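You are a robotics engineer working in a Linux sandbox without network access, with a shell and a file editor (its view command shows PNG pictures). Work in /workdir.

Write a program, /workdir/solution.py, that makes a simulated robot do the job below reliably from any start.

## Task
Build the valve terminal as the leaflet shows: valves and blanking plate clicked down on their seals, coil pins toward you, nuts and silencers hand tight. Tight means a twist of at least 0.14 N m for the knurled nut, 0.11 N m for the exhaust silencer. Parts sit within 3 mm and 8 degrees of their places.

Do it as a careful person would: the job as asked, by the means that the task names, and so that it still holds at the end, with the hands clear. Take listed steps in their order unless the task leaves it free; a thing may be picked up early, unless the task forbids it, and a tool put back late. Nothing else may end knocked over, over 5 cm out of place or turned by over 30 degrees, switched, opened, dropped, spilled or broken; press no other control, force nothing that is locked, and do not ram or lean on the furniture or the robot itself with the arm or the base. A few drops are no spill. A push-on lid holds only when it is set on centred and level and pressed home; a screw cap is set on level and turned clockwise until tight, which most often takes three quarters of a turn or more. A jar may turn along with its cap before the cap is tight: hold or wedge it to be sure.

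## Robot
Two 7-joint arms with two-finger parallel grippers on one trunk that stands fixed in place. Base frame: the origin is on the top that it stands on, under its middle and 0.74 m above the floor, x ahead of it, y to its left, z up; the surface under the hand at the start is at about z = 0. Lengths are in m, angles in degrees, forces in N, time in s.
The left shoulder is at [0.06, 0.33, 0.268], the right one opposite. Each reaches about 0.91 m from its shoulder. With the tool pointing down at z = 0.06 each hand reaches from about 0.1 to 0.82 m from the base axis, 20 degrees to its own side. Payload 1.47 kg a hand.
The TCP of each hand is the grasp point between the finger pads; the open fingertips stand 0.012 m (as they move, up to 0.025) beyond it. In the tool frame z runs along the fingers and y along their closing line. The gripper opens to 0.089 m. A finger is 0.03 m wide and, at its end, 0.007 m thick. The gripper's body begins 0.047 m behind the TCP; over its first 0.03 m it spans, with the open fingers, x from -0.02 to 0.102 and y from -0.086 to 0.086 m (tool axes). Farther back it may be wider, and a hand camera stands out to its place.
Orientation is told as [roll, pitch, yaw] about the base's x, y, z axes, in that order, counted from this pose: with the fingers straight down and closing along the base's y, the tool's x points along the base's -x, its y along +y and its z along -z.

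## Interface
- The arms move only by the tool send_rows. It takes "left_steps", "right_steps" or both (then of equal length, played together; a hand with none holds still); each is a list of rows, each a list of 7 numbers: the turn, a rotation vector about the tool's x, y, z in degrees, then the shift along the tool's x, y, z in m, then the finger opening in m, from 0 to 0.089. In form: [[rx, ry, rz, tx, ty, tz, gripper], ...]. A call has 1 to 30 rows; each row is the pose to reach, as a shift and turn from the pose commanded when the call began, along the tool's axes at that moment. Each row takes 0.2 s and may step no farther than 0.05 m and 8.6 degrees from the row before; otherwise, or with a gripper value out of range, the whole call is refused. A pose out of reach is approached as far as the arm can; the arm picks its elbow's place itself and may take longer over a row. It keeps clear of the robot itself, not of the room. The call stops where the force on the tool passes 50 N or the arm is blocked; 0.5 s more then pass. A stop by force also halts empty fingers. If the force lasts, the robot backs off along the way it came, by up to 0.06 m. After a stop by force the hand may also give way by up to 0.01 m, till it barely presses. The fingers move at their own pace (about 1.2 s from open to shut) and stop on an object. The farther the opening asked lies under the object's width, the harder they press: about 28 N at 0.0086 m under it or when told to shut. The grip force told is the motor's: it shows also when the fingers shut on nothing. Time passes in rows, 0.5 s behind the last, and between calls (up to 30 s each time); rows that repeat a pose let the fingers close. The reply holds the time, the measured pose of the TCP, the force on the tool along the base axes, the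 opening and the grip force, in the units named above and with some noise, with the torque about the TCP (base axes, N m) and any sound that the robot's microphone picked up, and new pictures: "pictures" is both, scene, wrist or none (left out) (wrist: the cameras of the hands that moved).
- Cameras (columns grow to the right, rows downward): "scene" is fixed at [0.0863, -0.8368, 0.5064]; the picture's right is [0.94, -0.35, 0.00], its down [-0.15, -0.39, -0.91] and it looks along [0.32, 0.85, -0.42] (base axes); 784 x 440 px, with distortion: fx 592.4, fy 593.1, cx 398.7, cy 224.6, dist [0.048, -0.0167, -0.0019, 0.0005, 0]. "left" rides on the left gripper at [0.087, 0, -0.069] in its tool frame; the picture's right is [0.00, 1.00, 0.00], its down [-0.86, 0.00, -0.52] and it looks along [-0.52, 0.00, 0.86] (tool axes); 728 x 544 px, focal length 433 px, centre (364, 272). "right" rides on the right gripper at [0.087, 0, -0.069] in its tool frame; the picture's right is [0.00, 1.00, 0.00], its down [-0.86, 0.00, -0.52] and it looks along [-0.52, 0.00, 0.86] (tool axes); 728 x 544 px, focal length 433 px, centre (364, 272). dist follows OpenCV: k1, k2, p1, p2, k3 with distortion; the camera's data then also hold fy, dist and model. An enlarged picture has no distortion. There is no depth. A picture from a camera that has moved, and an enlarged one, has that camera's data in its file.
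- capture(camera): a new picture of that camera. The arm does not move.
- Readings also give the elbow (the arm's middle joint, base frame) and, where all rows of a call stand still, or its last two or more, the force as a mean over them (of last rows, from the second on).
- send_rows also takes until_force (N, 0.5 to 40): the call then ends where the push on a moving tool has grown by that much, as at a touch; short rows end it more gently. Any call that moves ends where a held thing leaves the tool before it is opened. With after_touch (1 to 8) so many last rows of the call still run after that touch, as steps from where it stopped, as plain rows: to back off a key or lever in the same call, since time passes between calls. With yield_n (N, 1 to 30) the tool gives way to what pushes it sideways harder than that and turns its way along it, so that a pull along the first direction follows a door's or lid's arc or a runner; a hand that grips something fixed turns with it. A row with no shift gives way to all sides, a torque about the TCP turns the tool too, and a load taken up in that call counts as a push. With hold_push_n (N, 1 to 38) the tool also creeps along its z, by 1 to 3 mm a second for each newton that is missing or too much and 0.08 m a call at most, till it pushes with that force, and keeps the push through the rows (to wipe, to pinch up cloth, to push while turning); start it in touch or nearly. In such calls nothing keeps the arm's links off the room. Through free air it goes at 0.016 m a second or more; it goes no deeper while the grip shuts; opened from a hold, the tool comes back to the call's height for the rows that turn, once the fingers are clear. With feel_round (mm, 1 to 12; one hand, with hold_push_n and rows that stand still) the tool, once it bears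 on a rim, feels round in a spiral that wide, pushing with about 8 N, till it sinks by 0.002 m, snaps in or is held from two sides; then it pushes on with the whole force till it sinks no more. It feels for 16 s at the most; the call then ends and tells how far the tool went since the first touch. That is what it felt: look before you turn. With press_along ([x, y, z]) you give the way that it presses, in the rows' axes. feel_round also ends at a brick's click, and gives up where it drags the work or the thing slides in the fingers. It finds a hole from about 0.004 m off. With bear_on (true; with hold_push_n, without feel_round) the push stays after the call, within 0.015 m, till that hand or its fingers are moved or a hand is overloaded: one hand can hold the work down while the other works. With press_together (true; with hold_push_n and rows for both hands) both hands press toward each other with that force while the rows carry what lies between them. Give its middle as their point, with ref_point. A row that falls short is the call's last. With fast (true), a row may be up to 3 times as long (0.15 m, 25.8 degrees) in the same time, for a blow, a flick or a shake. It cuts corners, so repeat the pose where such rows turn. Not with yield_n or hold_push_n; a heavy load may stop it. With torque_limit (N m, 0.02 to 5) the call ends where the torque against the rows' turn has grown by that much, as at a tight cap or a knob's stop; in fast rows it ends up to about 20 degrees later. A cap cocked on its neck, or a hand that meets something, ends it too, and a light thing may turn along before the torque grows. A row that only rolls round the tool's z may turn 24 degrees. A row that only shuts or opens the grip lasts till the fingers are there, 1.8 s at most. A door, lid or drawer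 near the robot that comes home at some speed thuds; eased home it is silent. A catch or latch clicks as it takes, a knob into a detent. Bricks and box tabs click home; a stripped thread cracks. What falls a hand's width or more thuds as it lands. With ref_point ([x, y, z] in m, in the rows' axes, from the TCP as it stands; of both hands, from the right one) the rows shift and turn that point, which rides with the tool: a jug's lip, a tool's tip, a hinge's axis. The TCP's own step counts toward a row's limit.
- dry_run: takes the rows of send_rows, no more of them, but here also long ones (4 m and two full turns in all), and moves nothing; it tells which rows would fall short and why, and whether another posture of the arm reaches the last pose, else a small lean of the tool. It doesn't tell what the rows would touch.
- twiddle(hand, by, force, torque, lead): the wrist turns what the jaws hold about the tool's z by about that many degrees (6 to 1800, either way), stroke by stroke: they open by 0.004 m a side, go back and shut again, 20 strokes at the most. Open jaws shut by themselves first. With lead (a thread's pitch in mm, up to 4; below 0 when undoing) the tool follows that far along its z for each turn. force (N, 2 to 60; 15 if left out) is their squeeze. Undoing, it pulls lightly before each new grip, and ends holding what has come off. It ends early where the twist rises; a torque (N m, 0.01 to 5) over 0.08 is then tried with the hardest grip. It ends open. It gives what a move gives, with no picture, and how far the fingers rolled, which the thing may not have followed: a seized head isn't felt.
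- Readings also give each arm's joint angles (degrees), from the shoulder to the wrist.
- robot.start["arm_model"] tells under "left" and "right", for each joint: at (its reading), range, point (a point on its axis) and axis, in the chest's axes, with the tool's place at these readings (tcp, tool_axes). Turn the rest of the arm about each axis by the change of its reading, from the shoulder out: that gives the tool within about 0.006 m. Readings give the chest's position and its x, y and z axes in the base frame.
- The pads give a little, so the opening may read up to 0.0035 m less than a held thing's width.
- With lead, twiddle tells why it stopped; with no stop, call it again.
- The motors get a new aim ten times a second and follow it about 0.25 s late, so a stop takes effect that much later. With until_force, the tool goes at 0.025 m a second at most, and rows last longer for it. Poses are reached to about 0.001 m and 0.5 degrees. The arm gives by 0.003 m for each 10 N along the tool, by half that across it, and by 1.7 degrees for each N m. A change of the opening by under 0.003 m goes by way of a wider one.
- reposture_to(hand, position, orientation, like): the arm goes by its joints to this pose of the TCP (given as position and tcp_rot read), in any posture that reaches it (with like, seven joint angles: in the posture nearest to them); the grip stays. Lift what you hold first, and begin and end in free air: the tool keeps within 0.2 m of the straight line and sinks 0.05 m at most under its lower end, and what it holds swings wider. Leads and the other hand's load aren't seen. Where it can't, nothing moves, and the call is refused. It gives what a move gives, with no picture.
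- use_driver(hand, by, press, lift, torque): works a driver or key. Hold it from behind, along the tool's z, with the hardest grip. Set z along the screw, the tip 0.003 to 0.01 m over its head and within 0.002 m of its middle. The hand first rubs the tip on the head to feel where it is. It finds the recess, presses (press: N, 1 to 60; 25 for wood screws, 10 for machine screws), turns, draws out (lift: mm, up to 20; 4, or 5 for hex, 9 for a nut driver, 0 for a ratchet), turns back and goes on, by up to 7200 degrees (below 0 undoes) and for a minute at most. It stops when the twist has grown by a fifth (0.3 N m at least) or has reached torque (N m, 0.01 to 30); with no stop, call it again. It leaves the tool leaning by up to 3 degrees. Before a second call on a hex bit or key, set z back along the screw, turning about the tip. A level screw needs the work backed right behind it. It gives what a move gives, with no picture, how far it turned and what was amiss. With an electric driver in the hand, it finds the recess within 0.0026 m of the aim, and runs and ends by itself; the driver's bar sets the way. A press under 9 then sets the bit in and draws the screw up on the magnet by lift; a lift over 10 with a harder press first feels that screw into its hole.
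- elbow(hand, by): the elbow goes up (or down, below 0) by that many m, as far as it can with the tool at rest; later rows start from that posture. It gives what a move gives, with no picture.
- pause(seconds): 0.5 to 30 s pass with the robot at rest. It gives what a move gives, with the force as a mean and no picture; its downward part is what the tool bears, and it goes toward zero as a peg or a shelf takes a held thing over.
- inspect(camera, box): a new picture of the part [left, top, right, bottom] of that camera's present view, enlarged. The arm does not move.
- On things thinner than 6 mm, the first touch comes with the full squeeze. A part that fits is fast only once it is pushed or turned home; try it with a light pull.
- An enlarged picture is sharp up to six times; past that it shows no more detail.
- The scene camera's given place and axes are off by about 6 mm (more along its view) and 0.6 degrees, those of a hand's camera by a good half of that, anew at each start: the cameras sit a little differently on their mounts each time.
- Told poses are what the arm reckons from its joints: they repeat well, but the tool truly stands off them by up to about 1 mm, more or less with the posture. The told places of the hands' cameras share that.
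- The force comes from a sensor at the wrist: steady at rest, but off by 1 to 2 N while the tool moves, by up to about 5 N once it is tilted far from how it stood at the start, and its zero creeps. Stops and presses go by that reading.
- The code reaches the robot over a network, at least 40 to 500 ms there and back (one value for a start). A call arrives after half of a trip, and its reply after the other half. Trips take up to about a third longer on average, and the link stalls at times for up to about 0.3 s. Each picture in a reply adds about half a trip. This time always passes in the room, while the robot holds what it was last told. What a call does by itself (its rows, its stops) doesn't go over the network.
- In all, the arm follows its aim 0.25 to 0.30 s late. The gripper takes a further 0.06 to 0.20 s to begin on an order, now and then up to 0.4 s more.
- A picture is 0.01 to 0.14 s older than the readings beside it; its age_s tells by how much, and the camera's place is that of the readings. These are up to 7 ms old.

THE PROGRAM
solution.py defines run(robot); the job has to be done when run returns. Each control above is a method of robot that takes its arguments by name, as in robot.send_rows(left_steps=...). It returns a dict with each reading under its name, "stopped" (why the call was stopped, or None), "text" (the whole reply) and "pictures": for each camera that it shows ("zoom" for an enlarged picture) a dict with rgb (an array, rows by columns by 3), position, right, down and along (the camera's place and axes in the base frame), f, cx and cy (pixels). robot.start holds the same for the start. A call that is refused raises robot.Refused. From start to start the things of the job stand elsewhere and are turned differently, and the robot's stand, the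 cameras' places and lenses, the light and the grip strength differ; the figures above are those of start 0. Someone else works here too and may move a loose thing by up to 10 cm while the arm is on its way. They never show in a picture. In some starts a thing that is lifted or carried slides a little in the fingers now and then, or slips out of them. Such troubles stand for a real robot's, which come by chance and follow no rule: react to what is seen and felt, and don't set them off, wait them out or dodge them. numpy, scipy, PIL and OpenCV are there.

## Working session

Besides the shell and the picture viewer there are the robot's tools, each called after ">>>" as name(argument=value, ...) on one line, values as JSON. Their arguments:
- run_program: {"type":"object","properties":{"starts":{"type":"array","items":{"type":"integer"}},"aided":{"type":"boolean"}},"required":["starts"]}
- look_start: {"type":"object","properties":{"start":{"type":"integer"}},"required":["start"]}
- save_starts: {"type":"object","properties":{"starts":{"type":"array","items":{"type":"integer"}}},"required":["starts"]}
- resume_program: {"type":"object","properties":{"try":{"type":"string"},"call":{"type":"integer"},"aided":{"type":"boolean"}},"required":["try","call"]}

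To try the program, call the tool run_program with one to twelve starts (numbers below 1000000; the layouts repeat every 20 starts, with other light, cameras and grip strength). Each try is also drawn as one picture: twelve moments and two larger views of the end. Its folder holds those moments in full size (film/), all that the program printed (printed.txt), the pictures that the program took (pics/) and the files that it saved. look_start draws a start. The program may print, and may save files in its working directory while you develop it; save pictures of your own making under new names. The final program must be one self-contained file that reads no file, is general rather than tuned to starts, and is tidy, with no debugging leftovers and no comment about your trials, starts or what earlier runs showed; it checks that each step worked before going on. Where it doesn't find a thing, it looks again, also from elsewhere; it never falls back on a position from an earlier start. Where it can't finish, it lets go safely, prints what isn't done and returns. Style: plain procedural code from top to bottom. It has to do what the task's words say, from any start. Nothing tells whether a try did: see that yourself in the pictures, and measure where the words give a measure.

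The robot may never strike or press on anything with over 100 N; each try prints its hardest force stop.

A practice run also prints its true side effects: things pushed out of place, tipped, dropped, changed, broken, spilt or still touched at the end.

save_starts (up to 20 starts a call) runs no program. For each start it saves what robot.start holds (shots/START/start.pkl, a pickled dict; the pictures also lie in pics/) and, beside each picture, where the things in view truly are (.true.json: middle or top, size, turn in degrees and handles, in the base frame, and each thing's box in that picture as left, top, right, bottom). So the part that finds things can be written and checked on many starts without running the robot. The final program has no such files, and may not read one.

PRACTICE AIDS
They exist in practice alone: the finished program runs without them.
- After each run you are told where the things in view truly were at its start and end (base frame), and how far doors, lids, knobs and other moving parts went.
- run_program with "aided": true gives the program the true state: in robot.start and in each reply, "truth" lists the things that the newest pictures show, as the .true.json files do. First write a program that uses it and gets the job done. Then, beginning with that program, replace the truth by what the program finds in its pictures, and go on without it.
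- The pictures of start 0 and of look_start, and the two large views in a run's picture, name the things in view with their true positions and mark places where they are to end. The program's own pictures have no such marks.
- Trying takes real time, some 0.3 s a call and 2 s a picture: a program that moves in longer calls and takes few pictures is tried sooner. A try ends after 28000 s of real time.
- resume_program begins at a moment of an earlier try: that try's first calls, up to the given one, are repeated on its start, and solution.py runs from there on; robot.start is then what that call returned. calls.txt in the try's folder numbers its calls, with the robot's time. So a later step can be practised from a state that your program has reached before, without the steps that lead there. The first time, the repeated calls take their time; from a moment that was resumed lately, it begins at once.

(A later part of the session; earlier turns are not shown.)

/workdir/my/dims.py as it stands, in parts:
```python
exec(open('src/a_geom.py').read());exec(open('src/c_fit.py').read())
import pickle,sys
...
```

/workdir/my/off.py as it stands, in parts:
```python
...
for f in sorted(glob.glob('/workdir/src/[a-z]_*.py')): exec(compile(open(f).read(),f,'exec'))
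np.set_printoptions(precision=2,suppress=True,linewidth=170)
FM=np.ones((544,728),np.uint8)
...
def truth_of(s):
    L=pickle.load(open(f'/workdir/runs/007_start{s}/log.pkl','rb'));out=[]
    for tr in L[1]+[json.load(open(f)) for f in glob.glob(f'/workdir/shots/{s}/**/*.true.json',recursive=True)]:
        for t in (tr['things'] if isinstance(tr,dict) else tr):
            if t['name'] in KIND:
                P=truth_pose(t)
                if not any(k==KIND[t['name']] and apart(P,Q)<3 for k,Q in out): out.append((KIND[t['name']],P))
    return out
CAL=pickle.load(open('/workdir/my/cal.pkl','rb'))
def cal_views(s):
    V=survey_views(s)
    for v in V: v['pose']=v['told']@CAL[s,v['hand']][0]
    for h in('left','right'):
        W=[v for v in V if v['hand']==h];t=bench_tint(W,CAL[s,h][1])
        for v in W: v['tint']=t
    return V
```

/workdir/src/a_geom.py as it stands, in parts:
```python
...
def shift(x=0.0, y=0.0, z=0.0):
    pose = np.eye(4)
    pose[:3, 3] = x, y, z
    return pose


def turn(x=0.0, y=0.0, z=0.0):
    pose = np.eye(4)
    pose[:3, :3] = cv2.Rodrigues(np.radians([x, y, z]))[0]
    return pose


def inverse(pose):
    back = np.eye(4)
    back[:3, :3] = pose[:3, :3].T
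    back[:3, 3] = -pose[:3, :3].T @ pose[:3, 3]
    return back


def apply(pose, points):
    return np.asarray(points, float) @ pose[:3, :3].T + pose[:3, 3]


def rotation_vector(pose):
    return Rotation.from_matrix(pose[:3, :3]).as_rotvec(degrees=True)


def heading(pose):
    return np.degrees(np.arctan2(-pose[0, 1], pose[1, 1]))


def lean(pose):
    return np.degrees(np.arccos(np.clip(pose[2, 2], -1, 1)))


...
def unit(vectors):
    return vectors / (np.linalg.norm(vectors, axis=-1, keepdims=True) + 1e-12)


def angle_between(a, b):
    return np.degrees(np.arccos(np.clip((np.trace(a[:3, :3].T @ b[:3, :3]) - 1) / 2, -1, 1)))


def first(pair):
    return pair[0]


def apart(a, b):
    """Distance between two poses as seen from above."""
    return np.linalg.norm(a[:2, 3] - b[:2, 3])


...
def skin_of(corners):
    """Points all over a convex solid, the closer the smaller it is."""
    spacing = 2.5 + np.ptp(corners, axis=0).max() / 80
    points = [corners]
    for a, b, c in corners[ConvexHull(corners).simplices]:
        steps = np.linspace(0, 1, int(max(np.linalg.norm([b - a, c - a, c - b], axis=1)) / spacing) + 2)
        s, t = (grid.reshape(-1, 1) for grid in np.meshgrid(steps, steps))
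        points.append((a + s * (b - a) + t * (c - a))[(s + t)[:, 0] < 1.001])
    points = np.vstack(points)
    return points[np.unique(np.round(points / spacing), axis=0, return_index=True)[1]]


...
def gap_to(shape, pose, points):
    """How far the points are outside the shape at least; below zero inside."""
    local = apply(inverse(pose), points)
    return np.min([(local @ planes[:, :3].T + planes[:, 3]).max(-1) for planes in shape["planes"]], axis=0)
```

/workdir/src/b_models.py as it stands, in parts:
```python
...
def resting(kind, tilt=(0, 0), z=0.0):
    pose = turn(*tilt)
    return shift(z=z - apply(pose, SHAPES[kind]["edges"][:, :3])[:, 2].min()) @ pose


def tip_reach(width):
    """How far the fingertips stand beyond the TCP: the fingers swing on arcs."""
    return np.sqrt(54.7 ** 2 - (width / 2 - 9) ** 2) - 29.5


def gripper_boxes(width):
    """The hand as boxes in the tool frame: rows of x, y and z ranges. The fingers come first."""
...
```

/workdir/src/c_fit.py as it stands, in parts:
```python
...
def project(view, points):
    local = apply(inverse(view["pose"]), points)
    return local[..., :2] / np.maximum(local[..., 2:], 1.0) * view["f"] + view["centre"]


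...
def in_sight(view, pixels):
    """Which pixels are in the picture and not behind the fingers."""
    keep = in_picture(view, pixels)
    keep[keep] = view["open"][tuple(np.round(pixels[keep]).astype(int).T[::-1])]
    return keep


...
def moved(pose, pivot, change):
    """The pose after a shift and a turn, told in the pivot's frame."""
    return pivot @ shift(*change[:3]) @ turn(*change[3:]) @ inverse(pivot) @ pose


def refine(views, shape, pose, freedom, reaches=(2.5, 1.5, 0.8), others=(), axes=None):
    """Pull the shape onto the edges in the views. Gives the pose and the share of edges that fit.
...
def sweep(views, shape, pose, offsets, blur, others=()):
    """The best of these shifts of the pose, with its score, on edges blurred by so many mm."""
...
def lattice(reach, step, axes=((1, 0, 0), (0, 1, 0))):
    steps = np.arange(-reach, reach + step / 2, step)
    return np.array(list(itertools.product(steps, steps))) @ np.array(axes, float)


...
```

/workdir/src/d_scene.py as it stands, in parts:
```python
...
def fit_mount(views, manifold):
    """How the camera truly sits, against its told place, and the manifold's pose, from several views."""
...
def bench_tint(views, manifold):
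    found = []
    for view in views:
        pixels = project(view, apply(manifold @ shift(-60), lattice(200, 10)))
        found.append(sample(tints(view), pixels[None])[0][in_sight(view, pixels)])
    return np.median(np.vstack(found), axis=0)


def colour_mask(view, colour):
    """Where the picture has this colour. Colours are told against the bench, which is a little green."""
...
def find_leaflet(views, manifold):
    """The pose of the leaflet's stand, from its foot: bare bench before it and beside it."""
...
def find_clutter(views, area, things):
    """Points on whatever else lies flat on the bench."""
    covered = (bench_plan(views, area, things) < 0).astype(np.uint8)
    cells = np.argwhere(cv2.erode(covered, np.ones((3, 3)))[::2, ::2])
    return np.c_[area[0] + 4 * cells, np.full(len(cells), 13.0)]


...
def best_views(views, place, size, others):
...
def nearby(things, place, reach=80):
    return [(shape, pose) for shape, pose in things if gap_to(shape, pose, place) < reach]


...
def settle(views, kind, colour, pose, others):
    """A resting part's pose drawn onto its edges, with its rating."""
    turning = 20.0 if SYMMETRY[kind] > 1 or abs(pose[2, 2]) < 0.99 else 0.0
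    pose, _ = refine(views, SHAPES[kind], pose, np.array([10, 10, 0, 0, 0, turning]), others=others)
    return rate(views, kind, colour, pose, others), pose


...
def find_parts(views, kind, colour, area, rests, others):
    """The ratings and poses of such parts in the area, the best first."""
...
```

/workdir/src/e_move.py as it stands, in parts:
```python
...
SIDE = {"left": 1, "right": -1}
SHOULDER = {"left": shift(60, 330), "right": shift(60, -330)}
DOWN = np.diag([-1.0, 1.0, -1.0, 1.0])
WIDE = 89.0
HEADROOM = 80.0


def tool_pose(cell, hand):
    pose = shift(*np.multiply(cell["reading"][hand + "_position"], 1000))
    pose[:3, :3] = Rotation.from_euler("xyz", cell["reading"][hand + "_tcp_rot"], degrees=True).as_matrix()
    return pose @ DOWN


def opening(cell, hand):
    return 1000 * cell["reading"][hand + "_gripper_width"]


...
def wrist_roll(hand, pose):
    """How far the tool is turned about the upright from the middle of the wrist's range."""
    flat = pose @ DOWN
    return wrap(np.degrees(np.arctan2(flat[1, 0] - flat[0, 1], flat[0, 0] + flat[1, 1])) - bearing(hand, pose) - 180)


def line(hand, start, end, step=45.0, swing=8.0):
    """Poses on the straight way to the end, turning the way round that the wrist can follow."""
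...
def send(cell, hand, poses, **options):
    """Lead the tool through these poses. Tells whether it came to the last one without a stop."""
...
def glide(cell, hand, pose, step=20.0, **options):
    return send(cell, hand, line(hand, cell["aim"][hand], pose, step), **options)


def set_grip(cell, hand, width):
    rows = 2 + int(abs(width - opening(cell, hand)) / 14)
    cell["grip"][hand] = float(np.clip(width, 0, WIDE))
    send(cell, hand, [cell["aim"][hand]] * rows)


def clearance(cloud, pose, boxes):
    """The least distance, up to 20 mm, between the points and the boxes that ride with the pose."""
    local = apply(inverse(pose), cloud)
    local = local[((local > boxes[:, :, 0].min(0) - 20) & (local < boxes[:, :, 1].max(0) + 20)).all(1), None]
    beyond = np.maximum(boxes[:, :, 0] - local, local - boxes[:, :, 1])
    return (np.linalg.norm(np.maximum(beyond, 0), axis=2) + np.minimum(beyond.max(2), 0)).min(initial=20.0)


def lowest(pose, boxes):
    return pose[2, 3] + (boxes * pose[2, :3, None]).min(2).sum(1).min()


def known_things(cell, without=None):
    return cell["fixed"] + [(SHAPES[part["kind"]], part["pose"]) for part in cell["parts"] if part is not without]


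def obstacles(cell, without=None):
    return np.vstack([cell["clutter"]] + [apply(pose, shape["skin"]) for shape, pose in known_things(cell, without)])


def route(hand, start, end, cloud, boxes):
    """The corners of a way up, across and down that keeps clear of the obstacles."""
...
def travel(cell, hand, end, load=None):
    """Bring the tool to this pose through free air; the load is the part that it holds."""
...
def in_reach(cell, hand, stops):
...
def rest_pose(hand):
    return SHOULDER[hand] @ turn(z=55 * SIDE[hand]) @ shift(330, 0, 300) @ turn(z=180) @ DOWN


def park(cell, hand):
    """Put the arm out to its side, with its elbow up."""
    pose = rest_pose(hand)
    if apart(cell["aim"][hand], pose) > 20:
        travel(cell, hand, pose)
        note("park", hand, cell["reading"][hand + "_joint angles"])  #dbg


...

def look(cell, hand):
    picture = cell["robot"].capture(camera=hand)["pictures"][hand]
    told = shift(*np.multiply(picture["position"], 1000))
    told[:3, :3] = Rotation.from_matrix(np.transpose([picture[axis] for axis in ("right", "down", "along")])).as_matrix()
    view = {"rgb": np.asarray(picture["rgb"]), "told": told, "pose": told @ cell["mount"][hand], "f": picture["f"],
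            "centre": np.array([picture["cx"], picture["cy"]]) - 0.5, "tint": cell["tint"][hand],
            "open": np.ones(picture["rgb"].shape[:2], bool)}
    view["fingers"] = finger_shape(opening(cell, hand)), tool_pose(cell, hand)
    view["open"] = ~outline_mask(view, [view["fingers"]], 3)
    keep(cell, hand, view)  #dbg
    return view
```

```bash
cd /workdir && python3 - <<'EOF'
s=open('src/e_move.py').read()
a=s.index('def park(');b=s.index('def look(')
s=s[:a]+'''def twisted(cell, hand):
    joints = cell["reading"][hand + "_joint angles"]
    return abs(joints[0]) > 140 or abs(joints[2]) > 100 or abs(joints[4]) > 70


def park(cell, hand):
    """Put the arm out to its side, with its elbow up."""
    pose = rest_pose(hand)
    if apart(cell["aim"][hand], pose) > 20:
        travel(cell, hand, pose)
        note("park", hand, cell["reading"][hand + "_joint angles"])  #dbg
    if np.abs(np.subtract(cell["reading"][hand + "_joint angles"], REST_JOINTS)).max() > 25:
        try:
            cell["reading"] = cell["robot"].reposture_to(
                hand=hand, position=list(pose[:3, 3] / 1000), orientation=[0, 0, heading(pose)], like=REST_JOINTS)
            cell["aim"][hand] = tool_pose(cell, hand)
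            note("repost", hand, cell["reading"][hand + "_joint angles"])  #dbg
        except cell["robot"].Refused:
            print(f"The {hand} arm keeps its posture.")


def give_way(cell, hand):
    """Clear the bench for this hand."""
    other = "right" if hand == "left" else "left"
    if apart(cell["aim"][other], rest_pose(other)) > 20:
        park(cell, other)


'''+s[b:]
s=s.replace("HEADROOM = 80.0\n","HEADROOM = 80.0\nREST_JOINTS = [-30, -28, -20, 128, -10, 77, -43]\n")
open('src/e_move.py','w').write(s)
s=open('src/a_geom.py').read()
s=s.replace("spacing = 2.5 + np.ptp(corners, axis=0).max() / 80","spacing = 2.5 + np.ptp(corners, axis=0).mean() / 25")
open('src/a_geom.py','w').write(s)
EOF
cat > src/f_stock.py <<'EOF'
# ---------------------------------------------------------------- knowing what lies where

KIT = [("seal", "orange", 5), ("valve", "yellow", 1), ("valve", "green", 1), ("valve", "red", 1), ("valve", "blue", 1),
       ("coil", "black", 4), ("silencer", "brown", 2), ("blank", "grey", 1), ("nut", "grey", 4)]
PASS_MARK = {"seal": 0.35, "valve": 0.25, "coil": 0.33, "silencer": 0.3, "blank": 0.27, "nut": 0.32}


def viewpoint(cell, x, y, z, yaw=180, pitch=0):
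    return cell["manifold"] @ shift(x, y, z) @ turn(y=pitch) @ turn(z=yaw) @ DOWN


def look_from(cell, hand, poses):
    give_way(cell, hand)
    views = []
    for pose in poses:
        cell["grip"][hand] = WIDE
        travel(cell, hand, pose)
        views.append(look(cell, hand))
    return views


def bench_area(cell):
    return np.array([0, cell["manifold"][1, 3] - 460]), (760, 950)


def survey(cell):
    """Find the manifold, true up both cameras on it and map the bench. Tells whether that worked."""
    for x, y in itertools.product((360, 440, 280), (80, -80, 240)):
        cell["manifold"] = find_manifold(*look_from(cell, "left", [shift(x, y, 310) @ turn(z=180) @ DOWN]))
        if cell["manifold"] is not None:
            break
    else:
        return False
    everything, measured = [], []
    for hand, side in SIDE.items():
        for rise in (0, 25, 50):
            views = look_from(cell, hand, [shift(z=rise) @ pose for pose in (
                viewpoint(cell, 60, 230 * side, 310, pitch=-25), viewpoint(cell, -30, 230 * side, 300),
                shift(270, 60 * side, 280) @ turn(z=180) @ DOWN, viewpoint(cell, 0, 110 * side, 240, 180 + 90 * side),
                viewpoint(cell, 10, 0, 230, pitch=-10), viewpoint(cell, 0, -60 * side, 170, 180 - 90 * side))])
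            fit = fit_mount(views, cell["manifold"])
            if fit:
                break
        else:
            return False
        cell["mount"][hand], cell["manifold"] = fit
        cell["tint"][hand] = bench_tint(views, cell["manifold"])
        everything += [dict(view, pose=view["told"] @ fit[0], tint=cell["tint"][hand]) for view in views]
        measured.append([*fit[1][:2, 3], heading(fit[1])])
        note("mount", hand, fit[0][:3, 3], rotation_vector(fit[0]), measured[-1])  #dbg
    x, y, angle = np.mean(measured, axis=0)
    cell["manifold"] = shift(x, y) @ turn(z=angle)
    cell["fixed"].append((SHAPES["manifold"], cell["manifold"]))
    leaflet = find_leaflet(everything, cell["manifold"])
    if leaflet is not None:
        cell["fixed"].append((SHAPES["leaflet"], leaflet))
    for kind, colour, count in KIT:
        add_parts(cell, everything, kind, colour, count, [resting(kind, z=RACK * (kind == "seal"))])
        if kind == "seal" and len(cell["parts"]) > 1:
            places = sorted((part["pose"][:2, 3] for part in cell["parts"]), key=lambda place: place[1])
            along = places[-1] - places[0]
            cell["fixed"].append((SHAPES["rack"], shift(*(places[0] + along / 2))
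                                  @ turn(z=np.degrees(np.arctan2(-along[0], along[1])))))
    cell["clutter"] = find_clutter(everything, bench_area(cell), known_things(cell))
    return True


def add_parts(cell, views, kind, colour, count, rests):
    """Search the views for those parts of one sort whose places aren't known."""
    lacking = count - sum((part["kind"], part["colour"]) == (kind, colour) for part in cell["parts"])
    if lacking > 0:
        for score, pose in find_parts(views, kind, colour, bench_area(cell), rests, known_things(cell))[:lacking]:
            note("found" if score > PASS_MARK[kind] else "rejected", kind, colour, score, pose)  #dbg
            if score > PASS_MARK[kind]:
                cell["parts"].append({"kind": kind, "colour": colour, "pose": pose, "mounted": False, "tries": 0})
                cell["clutter"] = cell["clutter"][gap_to(SHAPES[kind], pose, cell["clutter"]) > 20]


def take_stock(cell, views):
    """Measure the loose parts in these views anew, and search them for parts that are not where they were."""
    for part in [part for part in cell["parts"] if not part["mounted"]]:
        kind, pose = part["kind"], part["pose"]
        middle = apply(pose, CORES[kind].mean(0))
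        others = known_things(cell, part)
        seeing = best_views(views, middle, BLOB_SIZE[kind], others)
        if seeing and in_sight(seeing[0], project(seeing[0], apply(pose, SHAPES[kind]["skin"]))).mean() > 0.8:
            others = nearby(others, middle)
            _, pose = sweep(seeing, SHAPES[kind], pose, lattice(8, 1), 1.0, others)
            score, pose = settle(seeing, kind, part["colour"], pose, others)
            if score > PASS_MARK[kind]:
                part["pose"], part["seen in"] = pose, seeing[0]
            else:
                note("lost", kind, part["colour"], score, part["pose"])  #dbg
                forget(cell, part)
    for kind, colour, count in KIT:
        rests = [resting(kind, tilt) for tilt in [(0, 0)] + LYING[kind]] + [shift(z=RACK)] * (kind == "seal")
        add_parts(cell, views, kind, colour, count, rests)


def forget(cell, part):
    cell["parts"] = [other for other in cell["parts"] if other is not part]


def loose_parts(cell, kind, colour):
    return [part for part in cell["parts"] if (part["kind"], part["colour"], part["mounted"]) == (kind, colour, False)]


def search(cell, kind, colour):
    """Look over the bench from more places, beginning where the hand last worked, until such a part shows."""
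    last = max(SIDE, key=lambda hand: apart(cell["aim"][hand], rest_pose(hand)))
    poses = [viewpoint(cell, x, y, 250, pitch=pitch) for x, pitch in ((-80, 0), (40, -25)) for y in range(-330, 331, 132)]
    poses += [viewpoint(cell, -50, 120 * side, 220, 180 + 90 * way) for side in (-1, 1) for way in (-1, 1)]
    for pose in sorted(poses, key=lambda pose: apart(pose, cell["aim"][last])):
        hand = min(SIDE, key=lambda hand: abs(apart(pose, SHOULDER[hand]) - 420) - 130 * (hand == last))
        take_stock(cell, look_from(cell, hand, [pose]))
        last = hand
        if loose_parts(cell, kind, colour):
            return


EOF
cat > src/g_plan.py <<'EOF'
# ---------------------------------------------------------------- choosing a grasp

ENDS, FLANKS, ALL_ROUND = (90, 270), (0, 180), range(0, 360, 15)
# Point between the pads, turns of the hand about the part, width, how far the tips pass the point, drawback.
HOLDS = {
    "seal": [((0, 0, 2.2), ENDS, 48, 5.5, 0), ((0, 0, 2.2), ENDS, 48, 1.4, 3)],
    "blank": [((0, 0, 9), ENDS, 50, 6, 0), ((0, 0, 9), FLANKS, 30, 6, 4)],
    "valve": [((0, 0, 18), ENDS, 50, 13, 0), ((0, 0, 18), ENDS, 50, 0, 3), ((0, 0, 18), FLANKS, 30, 10, 4),
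              ((9, 0, 48), ALL_ROUND, 10, 11, 10)],
    "coil": [((0, 0, 13), FLANKS, 28, 7, 0), ((-3, 0, 21), ENDS, 36, 2.5, 2), ((0, 0, 17), FLANKS, 28, 0, 3)],
    "nut": [((0, 0, 5.5), ALL_ROUND, 18.6, 4, 0), ((0, 0, 5.5), ALL_ROUND, 18.6, 2.5, 2)],
    "silencer": [((0, 0, 42), ALL_ROUND, 19.6, 6, 0)],
}
PLAY = 12.0
# How far above its seat a part is held to aim it.
HOVER = {"seal": 26, "blank": 22, "valve": 22, "coil": 48, "nut": 22, "silencer": 22}


def grasps(kind, pose):
    """The ways to hold a part that lies so: the tool's pose in the part's frame, the width and a drawback."""
    for point, angles, width, depth, drawback in HOLDS[kind]:
        for angle, pitch in itertools.product(angles, range(-180, 180, 15)):
            facing = shift(*point) @ turn(z=angle) @ turn(y=pitch)
            tilt = lean(pose @ facing)
            if tilt < 76 and abs((pose @ facing)[2, 1]) < 0.2:
                grasp = facing @ DOWN @ shift(z=depth - tip_reach(width))
                sunk = 0.7 - lowest(pose @ grasp, gripper_boxes(width)[:2])
                if sunk < 0.1 + 12 * np.sin(np.radians(tilt)):
                    upward = unit((pose @ grasp)[2, :1])[0] * max(0, sunk) / max(0.1, np.sin(np.radians(tilt)))
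                    yield grasp @ shift(upward), width, drawback + tilt / 8 + abs(upward) / 3


def strain(hand, pose):
    """How awkward a pose is for the arm."""
    wrist = pose @ shift(z=-200)
    reach = apart(wrist, SHOULDER[hand])
    return max(0, abs(wrist_roll(hand, pose)) - 110) ** 2 / 300 + max(0, 290 - reach, reach - 590) ** 2 / 900


def room_for(cloud, poses, boxes):
    """A drawback that grows as the hand comes near the obstacles at these poses."""
    if lowest(poses[0], boxes) < 0.4:
        return np.inf
    room = min(clearance(cloud, pose, boxes) for pose in poses)
    return np.inf if room < -1 else max(0, 6 - room) ** 2 / 2


def stand_off(pose, width):
    """The pose from which the hand looks at a part before it goes in: back along the fingers."""
    back = pose @ shift(z=-70)
    return shift(z=max(0, HEADROOM - lowest(back, gripper_boxes(width))) * (lean(pose @ DOWN) < 20)) @ back


def free_spots(cell, part):
    """Places on the bench with room for the hand, where a part can be put down."""
    cloud = obstacles(cell, part)[::3, :2]
    spots = apply(cell["manifold"], list(itertools.product(range(-150, 101, 25), range(-325, 401, 25), [0])))
    room = np.array([np.linalg.norm(cloud - spot[:2], axis=1).min() for spot in spots])
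    return spots[room >= min(75, room.max() - 10)]


def put_downs(part, hand, grasp, spots):
    """Poses in which the part could be put down with this grasp: upright, or else nearer to upright."""
    spot = min(spots, key=lambda spot: apart(shift(*spot), part["pose"]) / 4 + abs(apart(shift(*spot), SHOULDER[hand]) - 420))
    tilts = [(0, 0)]
    if lean(part["pose"]) > 120:
        tilts += [tilt for tilt in LYING[part["kind"]] if np.hypot(*tilt) == 90]
    for rest in (resting(part["kind"], tilt) for tilt in tilts):
        if lean(rest @ grasp @ DOWN) < 76 and abs((rest @ grasp)[2, 1]) < 0.2:
            for angle in range(0, 360, 30):
                yield shift(*spot) @ turn(z=angle) @ rest, 14 + lean(rest) / 10 + lean(rest @ grasp @ DOWN) / 8


def seat_for(hand, kind, seat, grasp):
    """The poses in which the part could be mounted with this grasp."""
    if lean(grasp @ DOWN) > 1 or (kind == "valve" and grasp[0, 3] > 5):
        return []
    if SYMMETRY[kind] > 1:
        return [(seat @ turn(z=angle), 0) for angle in range(0, 360, SYMMETRY[kind])]
    return [(seat @ turn(z=105 - wrist_roll(hand, seat @ grasp)), 0)]


def plans(cell, part, seat):
    """The ways to take the part to its seat, or to a free spot for a better grasp, the best first."""
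    kind, found = part["kind"], []
    cloud, spots = obstacles(cell, part), free_spots(cell, part)
    here = cloud[np.linalg.norm(cloud - part["pose"][:3, 3], axis=1) < 400]
    for grasp, width, drawback in grasps(kind, part["pose"]):
        take = part["pose"] @ grasp
        above = stand_off(take, width + PLAY)
        drawback += room_for(here, [take, take @ shift(z=-30), above], gripper_boxes(width + PLAY))
        for hand in SIDE if drawback < np.inf else []:
            idle = apart(cell["aim"][hand], rest_pose(hand)) < 20
            for goal, detour in seat_for(hand, kind, seat, grasp) + list(put_downs(part, hand, grasp, spots)):
                cost = drawback + detour + strain(hand, take) + strain(hand, goal @ grasp) + idle
                cost += abs(wrist_roll(hand, take) - wrist_roll(hand, goal @ grasp)) / 300
                found.append((cost, {"hand": hand, "grasp": grasp, "width": width, "goal": goal, "direct": not detour}))
    ranked = []
    for cost, plan in sorted(found, key=first):
        if cost > 90 or len(ranked) > 150:
            break
        leave = shift(z=4 * (kind == "seal")) @ plan["goal"] @ plan["grasp"]
        cost += room_for(cloud, [leave], gripper_boxes(plan["width"] + 5)) / 10
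        if cost < np.inf:
            ranked.append((cost, plan))
    return sorted(ranked, key=first)


def choose_plan(cell, part, seat):
    """The best plan that the arm can follow, or None."""
    refused = []
    for cost, plan in plans(cell, part, seat):
        hand, take, leave = plan["hand"], part["pose"] @ plan["grasp"], plan["goal"] @ plan["grasp"]
        if any(hand == other and angle_between(take, a) < 20 and angle_between(leave, b) < 70 for other, a, b in refused):
            continue
        give_way(cell, hand)
        above, over = stand_off(take, plan["width"] + PLAY), shift(z=70) @ leave
        cloud, boxes = obstacles(cell, part), gripper_boxes(plan["width"] + PLAY)
        if in_reach(cell, hand, route(hand, cell["aim"][hand], above, cloud, boxes) + [take]
                    + route(hand, above, over, cloud, boxes) + [leave]):
            note("plan", hand, "direct" if plan["direct"] else "put down", cost, "w", plan["width"], take @ DOWN, leave @ DOWN)  #dbg
            return plan
        refused.append((hand, take, leave))
        if len(refused) > 40:
            break
    return None


EOF
cat > src/h_job.py <<'EOF'
# ---------------------------------------------------------------- handling one part

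SQUEEZE = {"seal": 6.0}
TORQUE = {"nut": 0.2, "silencer": 0.16}
THREAD = {"nut": 8.4, "silencer": 7.0}


def holding(cell, hand, width):
    return cell["reading"][hand + "_gripper_force"] > 4 and abs(opening(cell, hand) - width + 1) < 4


def measure_held(cell, hand, part, view, freedom):
    """Find how the part sits in the fingers. Gives the share of its edges that fit."""
    tool, shape = view["fingers"][1], SHAPES[part["kind"]]
    views = [dict(view, open=np.ones_like(view["open"]))]
    guesses = [sweep(views, shape, tool @ part["held"], lattice(1.5, 0.5, tool[:3, :2].T), 0.6, [view["fingers"]])]
    if freedom[2] > 1:
        for tilt in (0, -6, 6, -12, 12):
            pose = moved(tool @ part["held"], tool @ shift(z=15), [0, 0, 0, 0, tilt, 0])
            score, pose = sweep(views, shape, pose, lattice(12, 1, tool[:3, 0:3:2].T), 0.6, [view["fingers"]])
            guesses.append((0.9 * score, pose))
    score, pose = max(guesses, key=first)
    if score == guesses[0][0]:
        freedom = np.minimum(freedom, [3, 1, 0.3, 0.2, 0.5, 2])
    pose, share = refine(views, shape, pose, np.array(freedom) * ([1] * 5 + [SYMMETRY[part["kind"]] > 1]),
                         (1.5, 1, 0.6), [view["fingers"]], tool)
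    note("held", share, "change", (inverse(tool) @ pose)[:3, 3] - part["held"][:3, 3], rotation_vector(inverse(tool) @ pose @ inverse(part["held"])), [g[0] for g in guesses])  #dbg
    part["held"] = inverse(tool) @ pose
    return share


def back_away(cell, hand, width):
    """Open the fingers a little and draw the hand back from what it held."""
    set_grip(cell, hand, width + 7)
    glide(cell, hand, cell["aim"][hand] @ shift(z=-20), 8)
    glide(cell, hand, cell["aim"][hand] @ shift(z=-45))


def pick_up(cell, part, plan):
    """Go to the part, look at it once more, grip it and lift it. Tells whether the hand holds it."""
    hand, width = plan["hand"], plan["width"]
    planned = part["pose"]
    above = stand_off(planned @ plan["grasp"], width + PLAY)
    cell["grip"][hand] = width + PLAY
    if not travel(cell, hand, above):
        return False
    view = look(cell, hand)
    take_stock(cell, [view])
    note("close look", part.get("seen in") is view, (part["pose"] - planned)[:3, 3], angle_between(planned, part["pose"]), truth_gap(cell, part["kind"], part["pose"]))  #dbg
    if part.get("seen in") is not view or apart(planned, part["pose"]) > 6 or angle_between(planned, part["pose"]) > 8:
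        return False
    take = part["pose"] @ plan["grasp"]
    if clearance(obstacles(cell, part), take, gripper_boxes(width + PLAY)) < -2:
        return False
    take = shift(*(cell["aim"][hand] - view["fingers"][1])[:3, 3]) @ take
    if not glide(cell, hand, take, 5, until_force=7):
        glide(cell, hand, above)
        return False
    set_grip(cell, hand, width - SQUEEZE.get(part["kind"], 10.0))
    if not holding(cell, hand, width):
        note("no hold", opening(cell, hand))  #dbg
        back_away(cell, hand, max(width, opening(cell, hand)))
        return False
    part["held"] = inverse(plan["grasp"])
    part["held"][2, 3] = (inverse(tool_pose(cell, hand)) @ part["pose"])[2, 3]
    measure_held(cell, hand, part, look(cell, hand), [3, 1, 0.3, 0.2, 0.5, 2])
    raised = shift(z=6) @ cell["aim"][hand]
    send(cell, hand, [raised] + line(hand, raised, above, 15))
    return holding(cell, hand, width)


def landmarks(cell, seat):
    """The manifold and what is mounted on it as one shape, with the edges that lie near this seat."""
    things = [(SHAPES["manifold"], cell["manifold"])]
    things += [(SHAPES[part["kind"]], part["pose"]) for part in cell["parts"] if part["mounted"]]
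    edges = np.vstack([np.c_[apply(pose, shape["edges"][:, :3]),
                             (shape["edges"][:, 3:12].reshape(-1, 3) @ pose[:3, :3].T).reshape(-1, 9),
                             shape["edges"][:, 12]] for shape, pose in things])
    reach = 24 if seat[2, 3] > 50 else 65
    return {"edges": edges[np.linalg.norm(edges[:, :2] - seat[:2, 3], axis=1) < reach], "corners": seat[None, :3, 3],
            "planes": [planes @ inverse(pose) for shape, pose in things for planes in shape["planes"]]}


def aim(cell, part, plan):
    """Bring the held part right above its goal, by what the camera shows of both. Gives the goal as seen."""
    hand, goal = plan["hand"], plan["goal"]
    marks = landmarks(cell, goal) if plan["direct"] else None
    for _ in range(4):
        view = look(cell, hand)
        measure_held(cell, hand, part, view, [5, 1, 5, 0.5, 10, 2])
        tool = view["fingers"][1]
        now = tool @ part["held"]
        if marks:
            others = [view["fingers"], (SHAPES[part["kind"]], now)]
            _, error = sweep([view], marks, np.eye(4), lattice(3, 0.5), 0.6, others)
            error, share = refine([view], marks, error, np.array([3, 3, 0.3, 0, 0, 0]), (1.2, 0.8, 0.6), others)
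            goal = error @ plan["goal"] if share > 0.35 else plan["goal"]
            note("marks", share, error[:3, 3], "off", (now - goal)[:3, 3], angle_between(now, goal), truth_gap(cell, part["kind"], now))  #dbg
        over = shift(z=HOVER[part["kind"]]) @ goal
        straight = angle_between(now, over) < 1.2
        change = shift(*(over - now)[:3, 3]) if straight else over @ inverse(now)
        if straight and apart(now, over) < 0.3:
            break
        if not glide(cell, hand, change @ cell["aim"][hand], 5) or not holding(cell, hand, plan["width"]):
            return None
        if straight and apart(now, over) < 2.5:
            break
    return goal


def lower(cell, hand, part, goal, force, beyond=3.0):
    """Lower the part toward the goal until it bears. Gives how far above the goal it then is."""
    way = (tool_pose(cell, hand) @ part["held"] - goal)[2, 3] + beyond
    glide(cell, hand, shift(z=-way) @ cell["aim"][hand], 1.5, until_force=force)
    note("lowered", (tool_pose(cell, hand) @ part["held"] - goal)[:3, 3], cell["reading"][hand + "_contact_force"])  #dbg
    return (tool_pose(cell, hand) @ part["held"] - goal)[2, 3]


def heard(cell, sound):
    return any(row.startswith("heard") and sound in row for row in cell["reading"]["text"].splitlines())


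def screw(cell, hand, part, plan, goal):
    """Turn the part clockwise stroke by stroke until it is tight."""
    kind, width = part["kind"], plan["width"]
    axis = shift(*part["held"][:2, 3])
    for stroke in range(14):
        start = cell["aim"][hand]
        room = 160 + SIDE[hand] * cell["reading"][hand + "_joint angles"][6]
        step = 8.0 if stroke == 0 else 15.0
        poses = [start @ axis @ turn(z=angle) @ inverse(axis) for angle in np.arange(step, room, step)]
        free = send(cell, hand, poses, hold_push_n=3, torque_limit=TORQUE[kind])
        height = (tool_pose(cell, hand) @ part["held"] - goal)[2, 3]
        note("stroke", room, height, cell["reading"][hand + "_contact_force"], cell["reading"][hand + "_moment"], opening(cell, hand), cell["reading"][hand + "_joint angles"])  #dbg
        cell["aim"][hand][2, 3] = tool_pose(cell, hand)[2, 3]
        if not free:
            return height < 2.5
        set_grip(cell, hand, width + 6)
        start, axis = cell["aim"][hand] @ axis, np.eye(4)
        room = 150 - SIDE[hand] * cell["reading"][hand + "_joint angles"][6]
        send(cell, hand, [start @ turn(z=-angle) for angle in np.linspace(0, room, 16)], fast=True)
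        set_grip(cell, hand, width - 10)
        if not holding(cell, hand, width):
            return False
    return False


def mount(cell, part, plan, goal):
    """Set the aimed part on its seat and fasten it. Tells whether it went home."""
    hand, kind = plan["hand"], part["kind"]
    if kind in THREAD:
        height = lower(cell, hand, part, goal, 3.5, 0)
        return screw(cell, hand, part, plan, goal)
    height = lower(cell, hand, part, goal, 4)
    if kind in ("valve", "blank"):
        if height < 4 and not heard(cell, "snap"):
            lower(cell, hand, part, goal, 14, 6)
        return heard(cell, "snap")
    return height < 6


def sits(cell, hand, part, goal):
    """Look whether the part stands at its goal."""
    view = look(cell, hand)
    shape, others = SHAPES[part["kind"]], nearby(known_things(cell, part), goal[:3, 3])
    _, pose = sweep([view], shape, goal, lattice(2, 0.5), 0.6, others)
    pose, share = refine([view], shape, pose, np.array([3, 3, 0.5, 2, 2, 5 * (SYMMETRY[part["kind"]] > 1)]), (1.5, 1, 0.7), others)
    note("sits", share, (pose - goal)[:3, 3], rotation_vector(pose @ inverse(goal)), truth_gap(cell, part["kind"], goal))  #dbg
    return share > 0.35 and apart(pose, goal) < 3 and angle_between(pose, goal) < 6


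def install(cell, kind, colour, seat):
    """Fetch a part of this sort and mount it on the seat. Tells whether that worked."""
    for _ in range(12):
        if not loose_parts(cell, kind, colour):
            search(cell, kind, colour)
        if not loose_parts(cell, kind, colour):
            return False
        part = min(loose_parts(cell, kind, colour), key=lambda part: apart(part["pose"], seat) + 500 * (part["tries"] // 3))
        part["tries"] += 1
        for hand in SIDE:
            if twisted(cell, hand):
                park(cell, hand)
        plan = choose_plan(cell, part, seat)
        if plan is None or not pick_up(cell, part, plan):
            continue
        hand, done = plan["hand"], False
        over = shift(z=HOVER[kind] + 8) @ plan["goal"] @ plan["grasp"]
        goal = aim(cell, part, plan) if travel(cell, hand, over, part) and holding(cell, hand, plan["width"]) else None
        if goal is None:
            forget(cell, part)
            continue
        if plan["direct"]:
            done = mount(cell, part, plan, goal)
        else:
            lower(cell, hand, part, goal, 4)
        back_away(cell, hand, plan["width"])
        part["pose"] = plan["goal"]
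        if done and sits(cell, hand, part, goal):
            part["mounted"] = True
            return True
        if plan["direct"]: return False  #dbg
    return False


# ---------------------------------------------------------------- the job

STATIONS = {"yellow": 2, "green": 1, "red": -1, "blue": -2}


def steps():
    """The leaflet's steps in order: the part, its colour and its seat on the manifold."""
    valves = [(colour, PITCH * station) for colour, station in STATIONS.items()]
    return ([("seal", "orange", shift(0, PITCH * station, DECK)) for station in range(2, -3, -1)]
            + [("blank", "grey", shift(0, 0, 34.4))]
            + [("valve", colour, shift(0, y, 34.4)) for colour, y in valves]
            + [("coil", "black", shift(9, y, 64.4)) for _, y in valves]
            + [("nut", "grey", shift(9, y, 91.5)) for _, y in valves]
            + [("silencer", "brown", shift(0, y, 22)) for y in (122, -122)])


def run(robot):
    cell = {"robot": robot, "reading": robot.start, "parts": [], "fixed": [(SHAPES["robot"], np.eye(4))],
            "clutter": np.zeros((0, 3)), "mount": dict.fromkeys(SIDE, np.eye(4)), "tint": dict.fromkeys(SIDE),
            "grip": dict.fromkeys(SIDE, WIDE)}
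    cell["aim"] = {hand: tool_pose(cell, hand) for hand in SIDE}
    left = steps()
    left, resumed = resume(cell, left)  #dbg
    if resumed or survey(cell):  #dbg if survey(cell):
        while left:
            kind, colour, seat = left[0]
            checkpoint(cell, left)  #dbg
            if not install(cell, kind, colour, cell["manifold"] @ seat):
                break
            left.pop(0)
    for hand in SIDE:
        park(cell, hand)
    print("Not done: " + ", ".join(f"{colour} {kind}" for kind, colour, _ in left) if left else "The terminal is built.")
EOF
cat > my/dbg.py <<'EOF'


# ---- development helpers
import pickle, time, os, sys
CALLS = [0]
RESUME = None
def fmt(x):
    if isinstance(x, np.ndarray) and x.shape == (4, 4):
        return "<%.1f %.1f %.1f y%.0f%s>" % (*x[:3, 3], heading(x), " l%.0f" % lean(x) if lean(x) > 1 else "")
    if isinstance(x, (np.ndarray, list, tuple)):
        return "[" + " ".join(fmt(v) for v in x) + "]"
    if isinstance(x, (float, np.floating)):
        return "%.2f" % x if abs(x) < 1 else "%.1f" % x
    return str(x)
def note(*a):
    print("#%d" % CALLS[0], *[fmt(x) for x in a], flush=True)
def extra(r):
    return [l for l in r["text"].split("\n") if l.strip() and not l.startswith(("left_", "right_", "chest", "time_s", "left joints", "right joints"))]
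def trace(cell, hand, options):
    r = cell["reading"]
    with open("trace.txt", "a") as f:
        print(CALLS[0], r["time_s"], hand, fmt(tool_pose(cell, hand) @ DOWN), fmt((tool_pose(cell, hand) - cell["aim"][hand])[:3, 3]), "w", fmt(opening(cell, hand)), r[hand + "_gripper_force"], "F", fmt(r[hand + "_contact_force"]), "J", [round(j) for j in r[hand + "_joint angles"]], options, extra(r), file=f)
    e = [l for l in extra(r) if not ("until_force" in options and "touch" in l)]
    if e: note("   >", " | ".join(e)[:300])
def keep(cell, hand, view):
    pickle.dump(dict({k: v for k, v in view.items() if k in ("told", "pose", "f", "centre", "tint")}, hand=hand, tool=view["fingers"][1], width=opening(cell, hand), cell=plain(cell)), open("v%03d.pkl" % CALLS[0], "wb"))
def plain(cell):
    c = {k: v for k, v in cell.items() if k not in ("robot", "reading", "parts", "fixed")}
    c["clutter"] = c["clutter"].astype(np.float16)
    c["parts"] = [{k: v for k, v in p.items() if k != "seen in"} for p in cell["parts"]]
    c["fixed"] = [([k for k in SHAPES if SHAPES[k] is s][0], p) for s, p in cell["fixed"]]
    return c
NAMES = {'seal': 'seal plate', 'valve': 'switching valve', 'blank': 'blanking plate', 'coil': 'solenoid coil', 'nut': 'knurled nut', 'silencer': 'exhaust silencer'}
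def truth_gap(cell, kind, pose):
    T = cell["reading"].get("truth") or []
    T = T["things"] if isinstance(T, dict) else T
    c = apply(pose, [-3 * (kind == "coil"), 0, 0])
    g = [np.r_[np.array(t["centre"][:2]), t["foot_top_z"][0]] * 1000 - c for t in T if t["name"] == NAMES[kind] and "foot_top_z" in t]
    g = [x for x in g if np.linalg.norm(x) < 25]
    return "truth" + fmt(min(g, key=np.linalg.norm)) if g else ""
def checkpoint(cell, left):
    note("=====", 20 - len(left), left[0][0], left[0][1], "t", cell["reading"]["time_s"], "real %.0f" % (time.time() - T0))
    pickle.dump((plain(cell), len(left), CALLS[0]), open("cp%02d.pkl" % (20 - len(left)), "wb"))
class Counted:
    def __init__(self, robot): self.r = robot; self.Refused = robot.Refused
    def __getattr__(self, name):
        def call(**k):
            CALLS[0] += 1
            return getattr(self.r, name)(**k)
        return call
def resume(cell, left):
    global T0
    T0 = time.time()
    cell["robot"] = Counted(cell["robot"])
    if RESUME is None:
        return left, False
    c, n, CALLS[0] = pickle.loads(RESUME)
    c["fixed"] = [(SHAPES[k], p) for k, p in c["fixed"]]; c["clutter"] = c["clutter"].astype(float)
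    cell.update(c)
    cell["reading"] = cell["robot"].pause(seconds=0.5)
    return left[-n:], True
EOF
cat > my/build.py <<'EOF'
#!/usr/bin/env python3
# build.py            -> development build
# build.py cpNN.pkl   -> development build that resumes from a checkpoint
# build.py final      -> clean build
import sys,glob,re,pickle
s=''.join(open(f).read().rstrip('\n')+'\n\n\n' for f in sorted(glob.glob('/workdir/src/[a-z]_*.py'))).rstrip('\n')+'\n'
a=sys.argv[1] if len(sys.argv)>1 else ''
if a=='final':
    out=[]
    for l in s.split('\n'):
        if '#dbg' in l:
            alt=l.split('#dbg')[1].strip()
            if alt: out.append(re.match(' *',l).group()+alt)
        else: out.append(l)
    s='\n'.join(out)
else:
    s+=open('/workdir/my/dbg.py').read()
    if a:
        b=open(a,'rb').read();s+='RESUME = %r\n'%b;print('call',pickle.loads(b)[2])
compile(s,'solution.py','exec')
open('/workdir/solution.py','w').write(s);print(len(s.split('\n')),'lines')
EOF
chmod +x my/build.py; my/build.py
sed -i "s#^np.set_printoptions#exec(open('/workdir/my/dbg.py').read())\nnp.set_printoptions#" my/off.py
cat > my/t2.py <<'EOF'
exec(open('/workdir/my/off.py').read())
for s in map(int,sys.argv[1:]):
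    V=cal_views(s);M=CAL[s,'left'][1];T=truth_of(s);t0=time.time()
    cell={"parts": [], "fixed": [(SHAPES["robot"], np.eye(4))],"clutter": np.zeros((0, 3)),'mount':{},'tint':{},'aim':{h:rest_pose(h) for h in SIDE}}
    look_from=lambda c,h,p:[v for v in V if v['hand']==h][:len(p)]
    find_manifold=lambda v:M
    note=lambda *a:print(*map(fmt,a)) if a[0]=='rejected' or a[0]=='found' and a[3]<.4 else 0
    survey(cell)
    print(s,len(cell['parts']),['MISS '+k for k,Q in T if not any(p['kind']==k and apart(p['pose'],Q)<8 for p in cell['parts'])],'t %.0f'%(time.time()-t0))
    o=[];t0=time.time()
    for kind,col,seat in steps():
        seat=cell['manifold']@seat
        part=min(loose_parts(cell,kind,col),key=lambda p:apart(p['pose'],seat))
        P=plans(cell,part,seat)
        o.append('%s:%s'%(kind[:3],'NONE' if not P else '%s%.0f%s'%(P[0][1]['hand'][0],P[0][0],'' if P[0][1]['direct'] else '*t%.0f'%lean(P[0][1]['grasp']@DOWN))))
        part['pose']=seat;part['mounted']=True
    print('  ',*o,'t %.0f'%(time.time()-t0))
EOF
python3 my/t2.py 1 2 3 5 6 9 > /tmp/a.txt & python3 my/t2.py 10 12 13 15 17 19 > /tmp/b.txt; wait; cat /tmp/a.txt /tmp/b.txt
```

```text
1340 lines
1 20 [] t 10
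   sea:r2 sea:r2 sea:l29*t15 sea:r3 sea:r2 bla:l1 val:r1 val:r1 val:l1 val:l26 coi:l2 coi:l3 coi:r2 coi:l8 nut:l2 nut:l23*t15 nut:r2 nut:r2 sil:l1 sil:l1 t 21
2 20 [] t 10
   sea:l2 sea:l2 sea:r2 sea:r2 sea:r2 bla:l1 val:r1 val:l12 val:l2 val:l1 coi:r2 coi:r21*t15 coi:l3 coi:r3 nut:l2 nut:l2 nut:l4 nut:r14 sil:l1 sil:r1 t 22
found valve blue 0.36 <181.1 225.1 0.0 y-9>
rejected nut grey 0.15 <537.1 -408.6 0.0 y-0>
3 19 ['MISS nut'] t 10
found blank grey 0.37 <324.8 420.4 0.0 y102>
10 20 [] t 9
   sea:r2 sea:l2 sea:r2 sea:r2 sea:r2 bla:l1 val:l2 val:l1 val:r5 val:r1 coi:l2 coi:l3 coi:r3 coi:r3 nut:r2 nut:r2 nut:r2 nut:r2 sil:l1 sil:r1 t 22
12 20 [] t 9
   sea:l10 sea:l7 sea:l3 sea:l2 sea:l11 bla:l1 val:l4 val:l1 val:l30*t30 val:l2 coi:l9 coi:l3 coi:l2 coi:r21*t15 nut:l2 nut:l2 nut:r2 nut:l2 sil:l1 sil:l1 t 22
found valve yellow 0.34 <149.5 -83.3 0.0 y87>
13 20 ['MISS valve'] t 11
   sea:r2 sea:r2 sea:NONE sea:l2 sea:l2 bla:l1 val:l1 val:r19*t0 val:r2 val:r1 coi:r2 coi:r3 coi:l2 coi:r11 nut:l4 nut:l2 nut:l2 nut:l2 sil:l1 sil:r1 t 24
found blank grey 0.35 <344.7 -216.1 0.0 y90>
15 20 ['MISS blank'] t 10
   sea:l2 sea:l2 sea:l2 sea:l2 sea:l2 bla:NONE val:l2 val:r4 val:r19*t15 val:r23*t15 coi:r3 coi:l19*t15 coi:l17 coi:r4 nut:l6 nut:r2 nut:r2 nut:l23*t15 sil:l1 sil:l4 t 27
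17 20 [] t 10
   sea:l8 sea:l4 sea:l2 sea:NONE sea:l4 bla:l1 val:l1 val:l1 val:l22 val:l2 coi:l3 coi:l3 coi:r3 coi:l19*t15 nut:l2 nut:l2 nut:l2 nut:l4 sil:l1 sil:l1 t 21
rejected nut grey 0.32 <580.5 -319.5 0.0 y-0>
19 19 ['MISS nut'] t 12Traceback (most recent call last):
  File "/workdir/my/t2.py", line 13, in <module>
    part=min(loose_parts(cell,kind,col),key=lambda p:apart(p['pose'],seat))
ValueError: min() iterable argument is empty
Traceback (most recent call last):
  File "/workdir/my/t2.py", line 13, in <module>
    part=min(loose_parts(cell,kind,col),key=lambda p:apart(p['pose'],seat))
ValueError: min() iterable argument is empty
```

```bash
cd /workdir && cat > my/t3.py <<'EOF'
exec(open('/workdir/my/off.py').read())
def crops(s,p,n=3,r=60):
    V=cal_views(s);out=[]
    for v in V:
        u=project(v,np.array([p]))
        if in_sight(v,u)[0]:
            m=np.dstack([colour_mask(v,'black'),colour_mask(v,'bench'),colour_mask(v,'grey')])*200
            out.append(np.hstack([cv2.resize(cv2.getRectSubPix(x,(2*r,2*r),tuple(map(float,u[0]))),None,fx=1.5,fy=1.5) for x in(v['rgb'][:,:,::-1].copy(),m)]))
    out=(out+[np.zeros((3*r,6*r,3),np.uint8)]*n)[:n]
    return np.hstack(out)
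rows=[crops(15,P[:3,3]+[0,0,5]) for k,P in truth_of(15) if k=='blank']+[crops(3,np.array([397,315,5])),crops(19,np.array([580,-319,5]))]
cv2.imwrite('my/t.png',np.vstack(rows))
EOF
python3 my/t3.py
```

```text
(no output)
```

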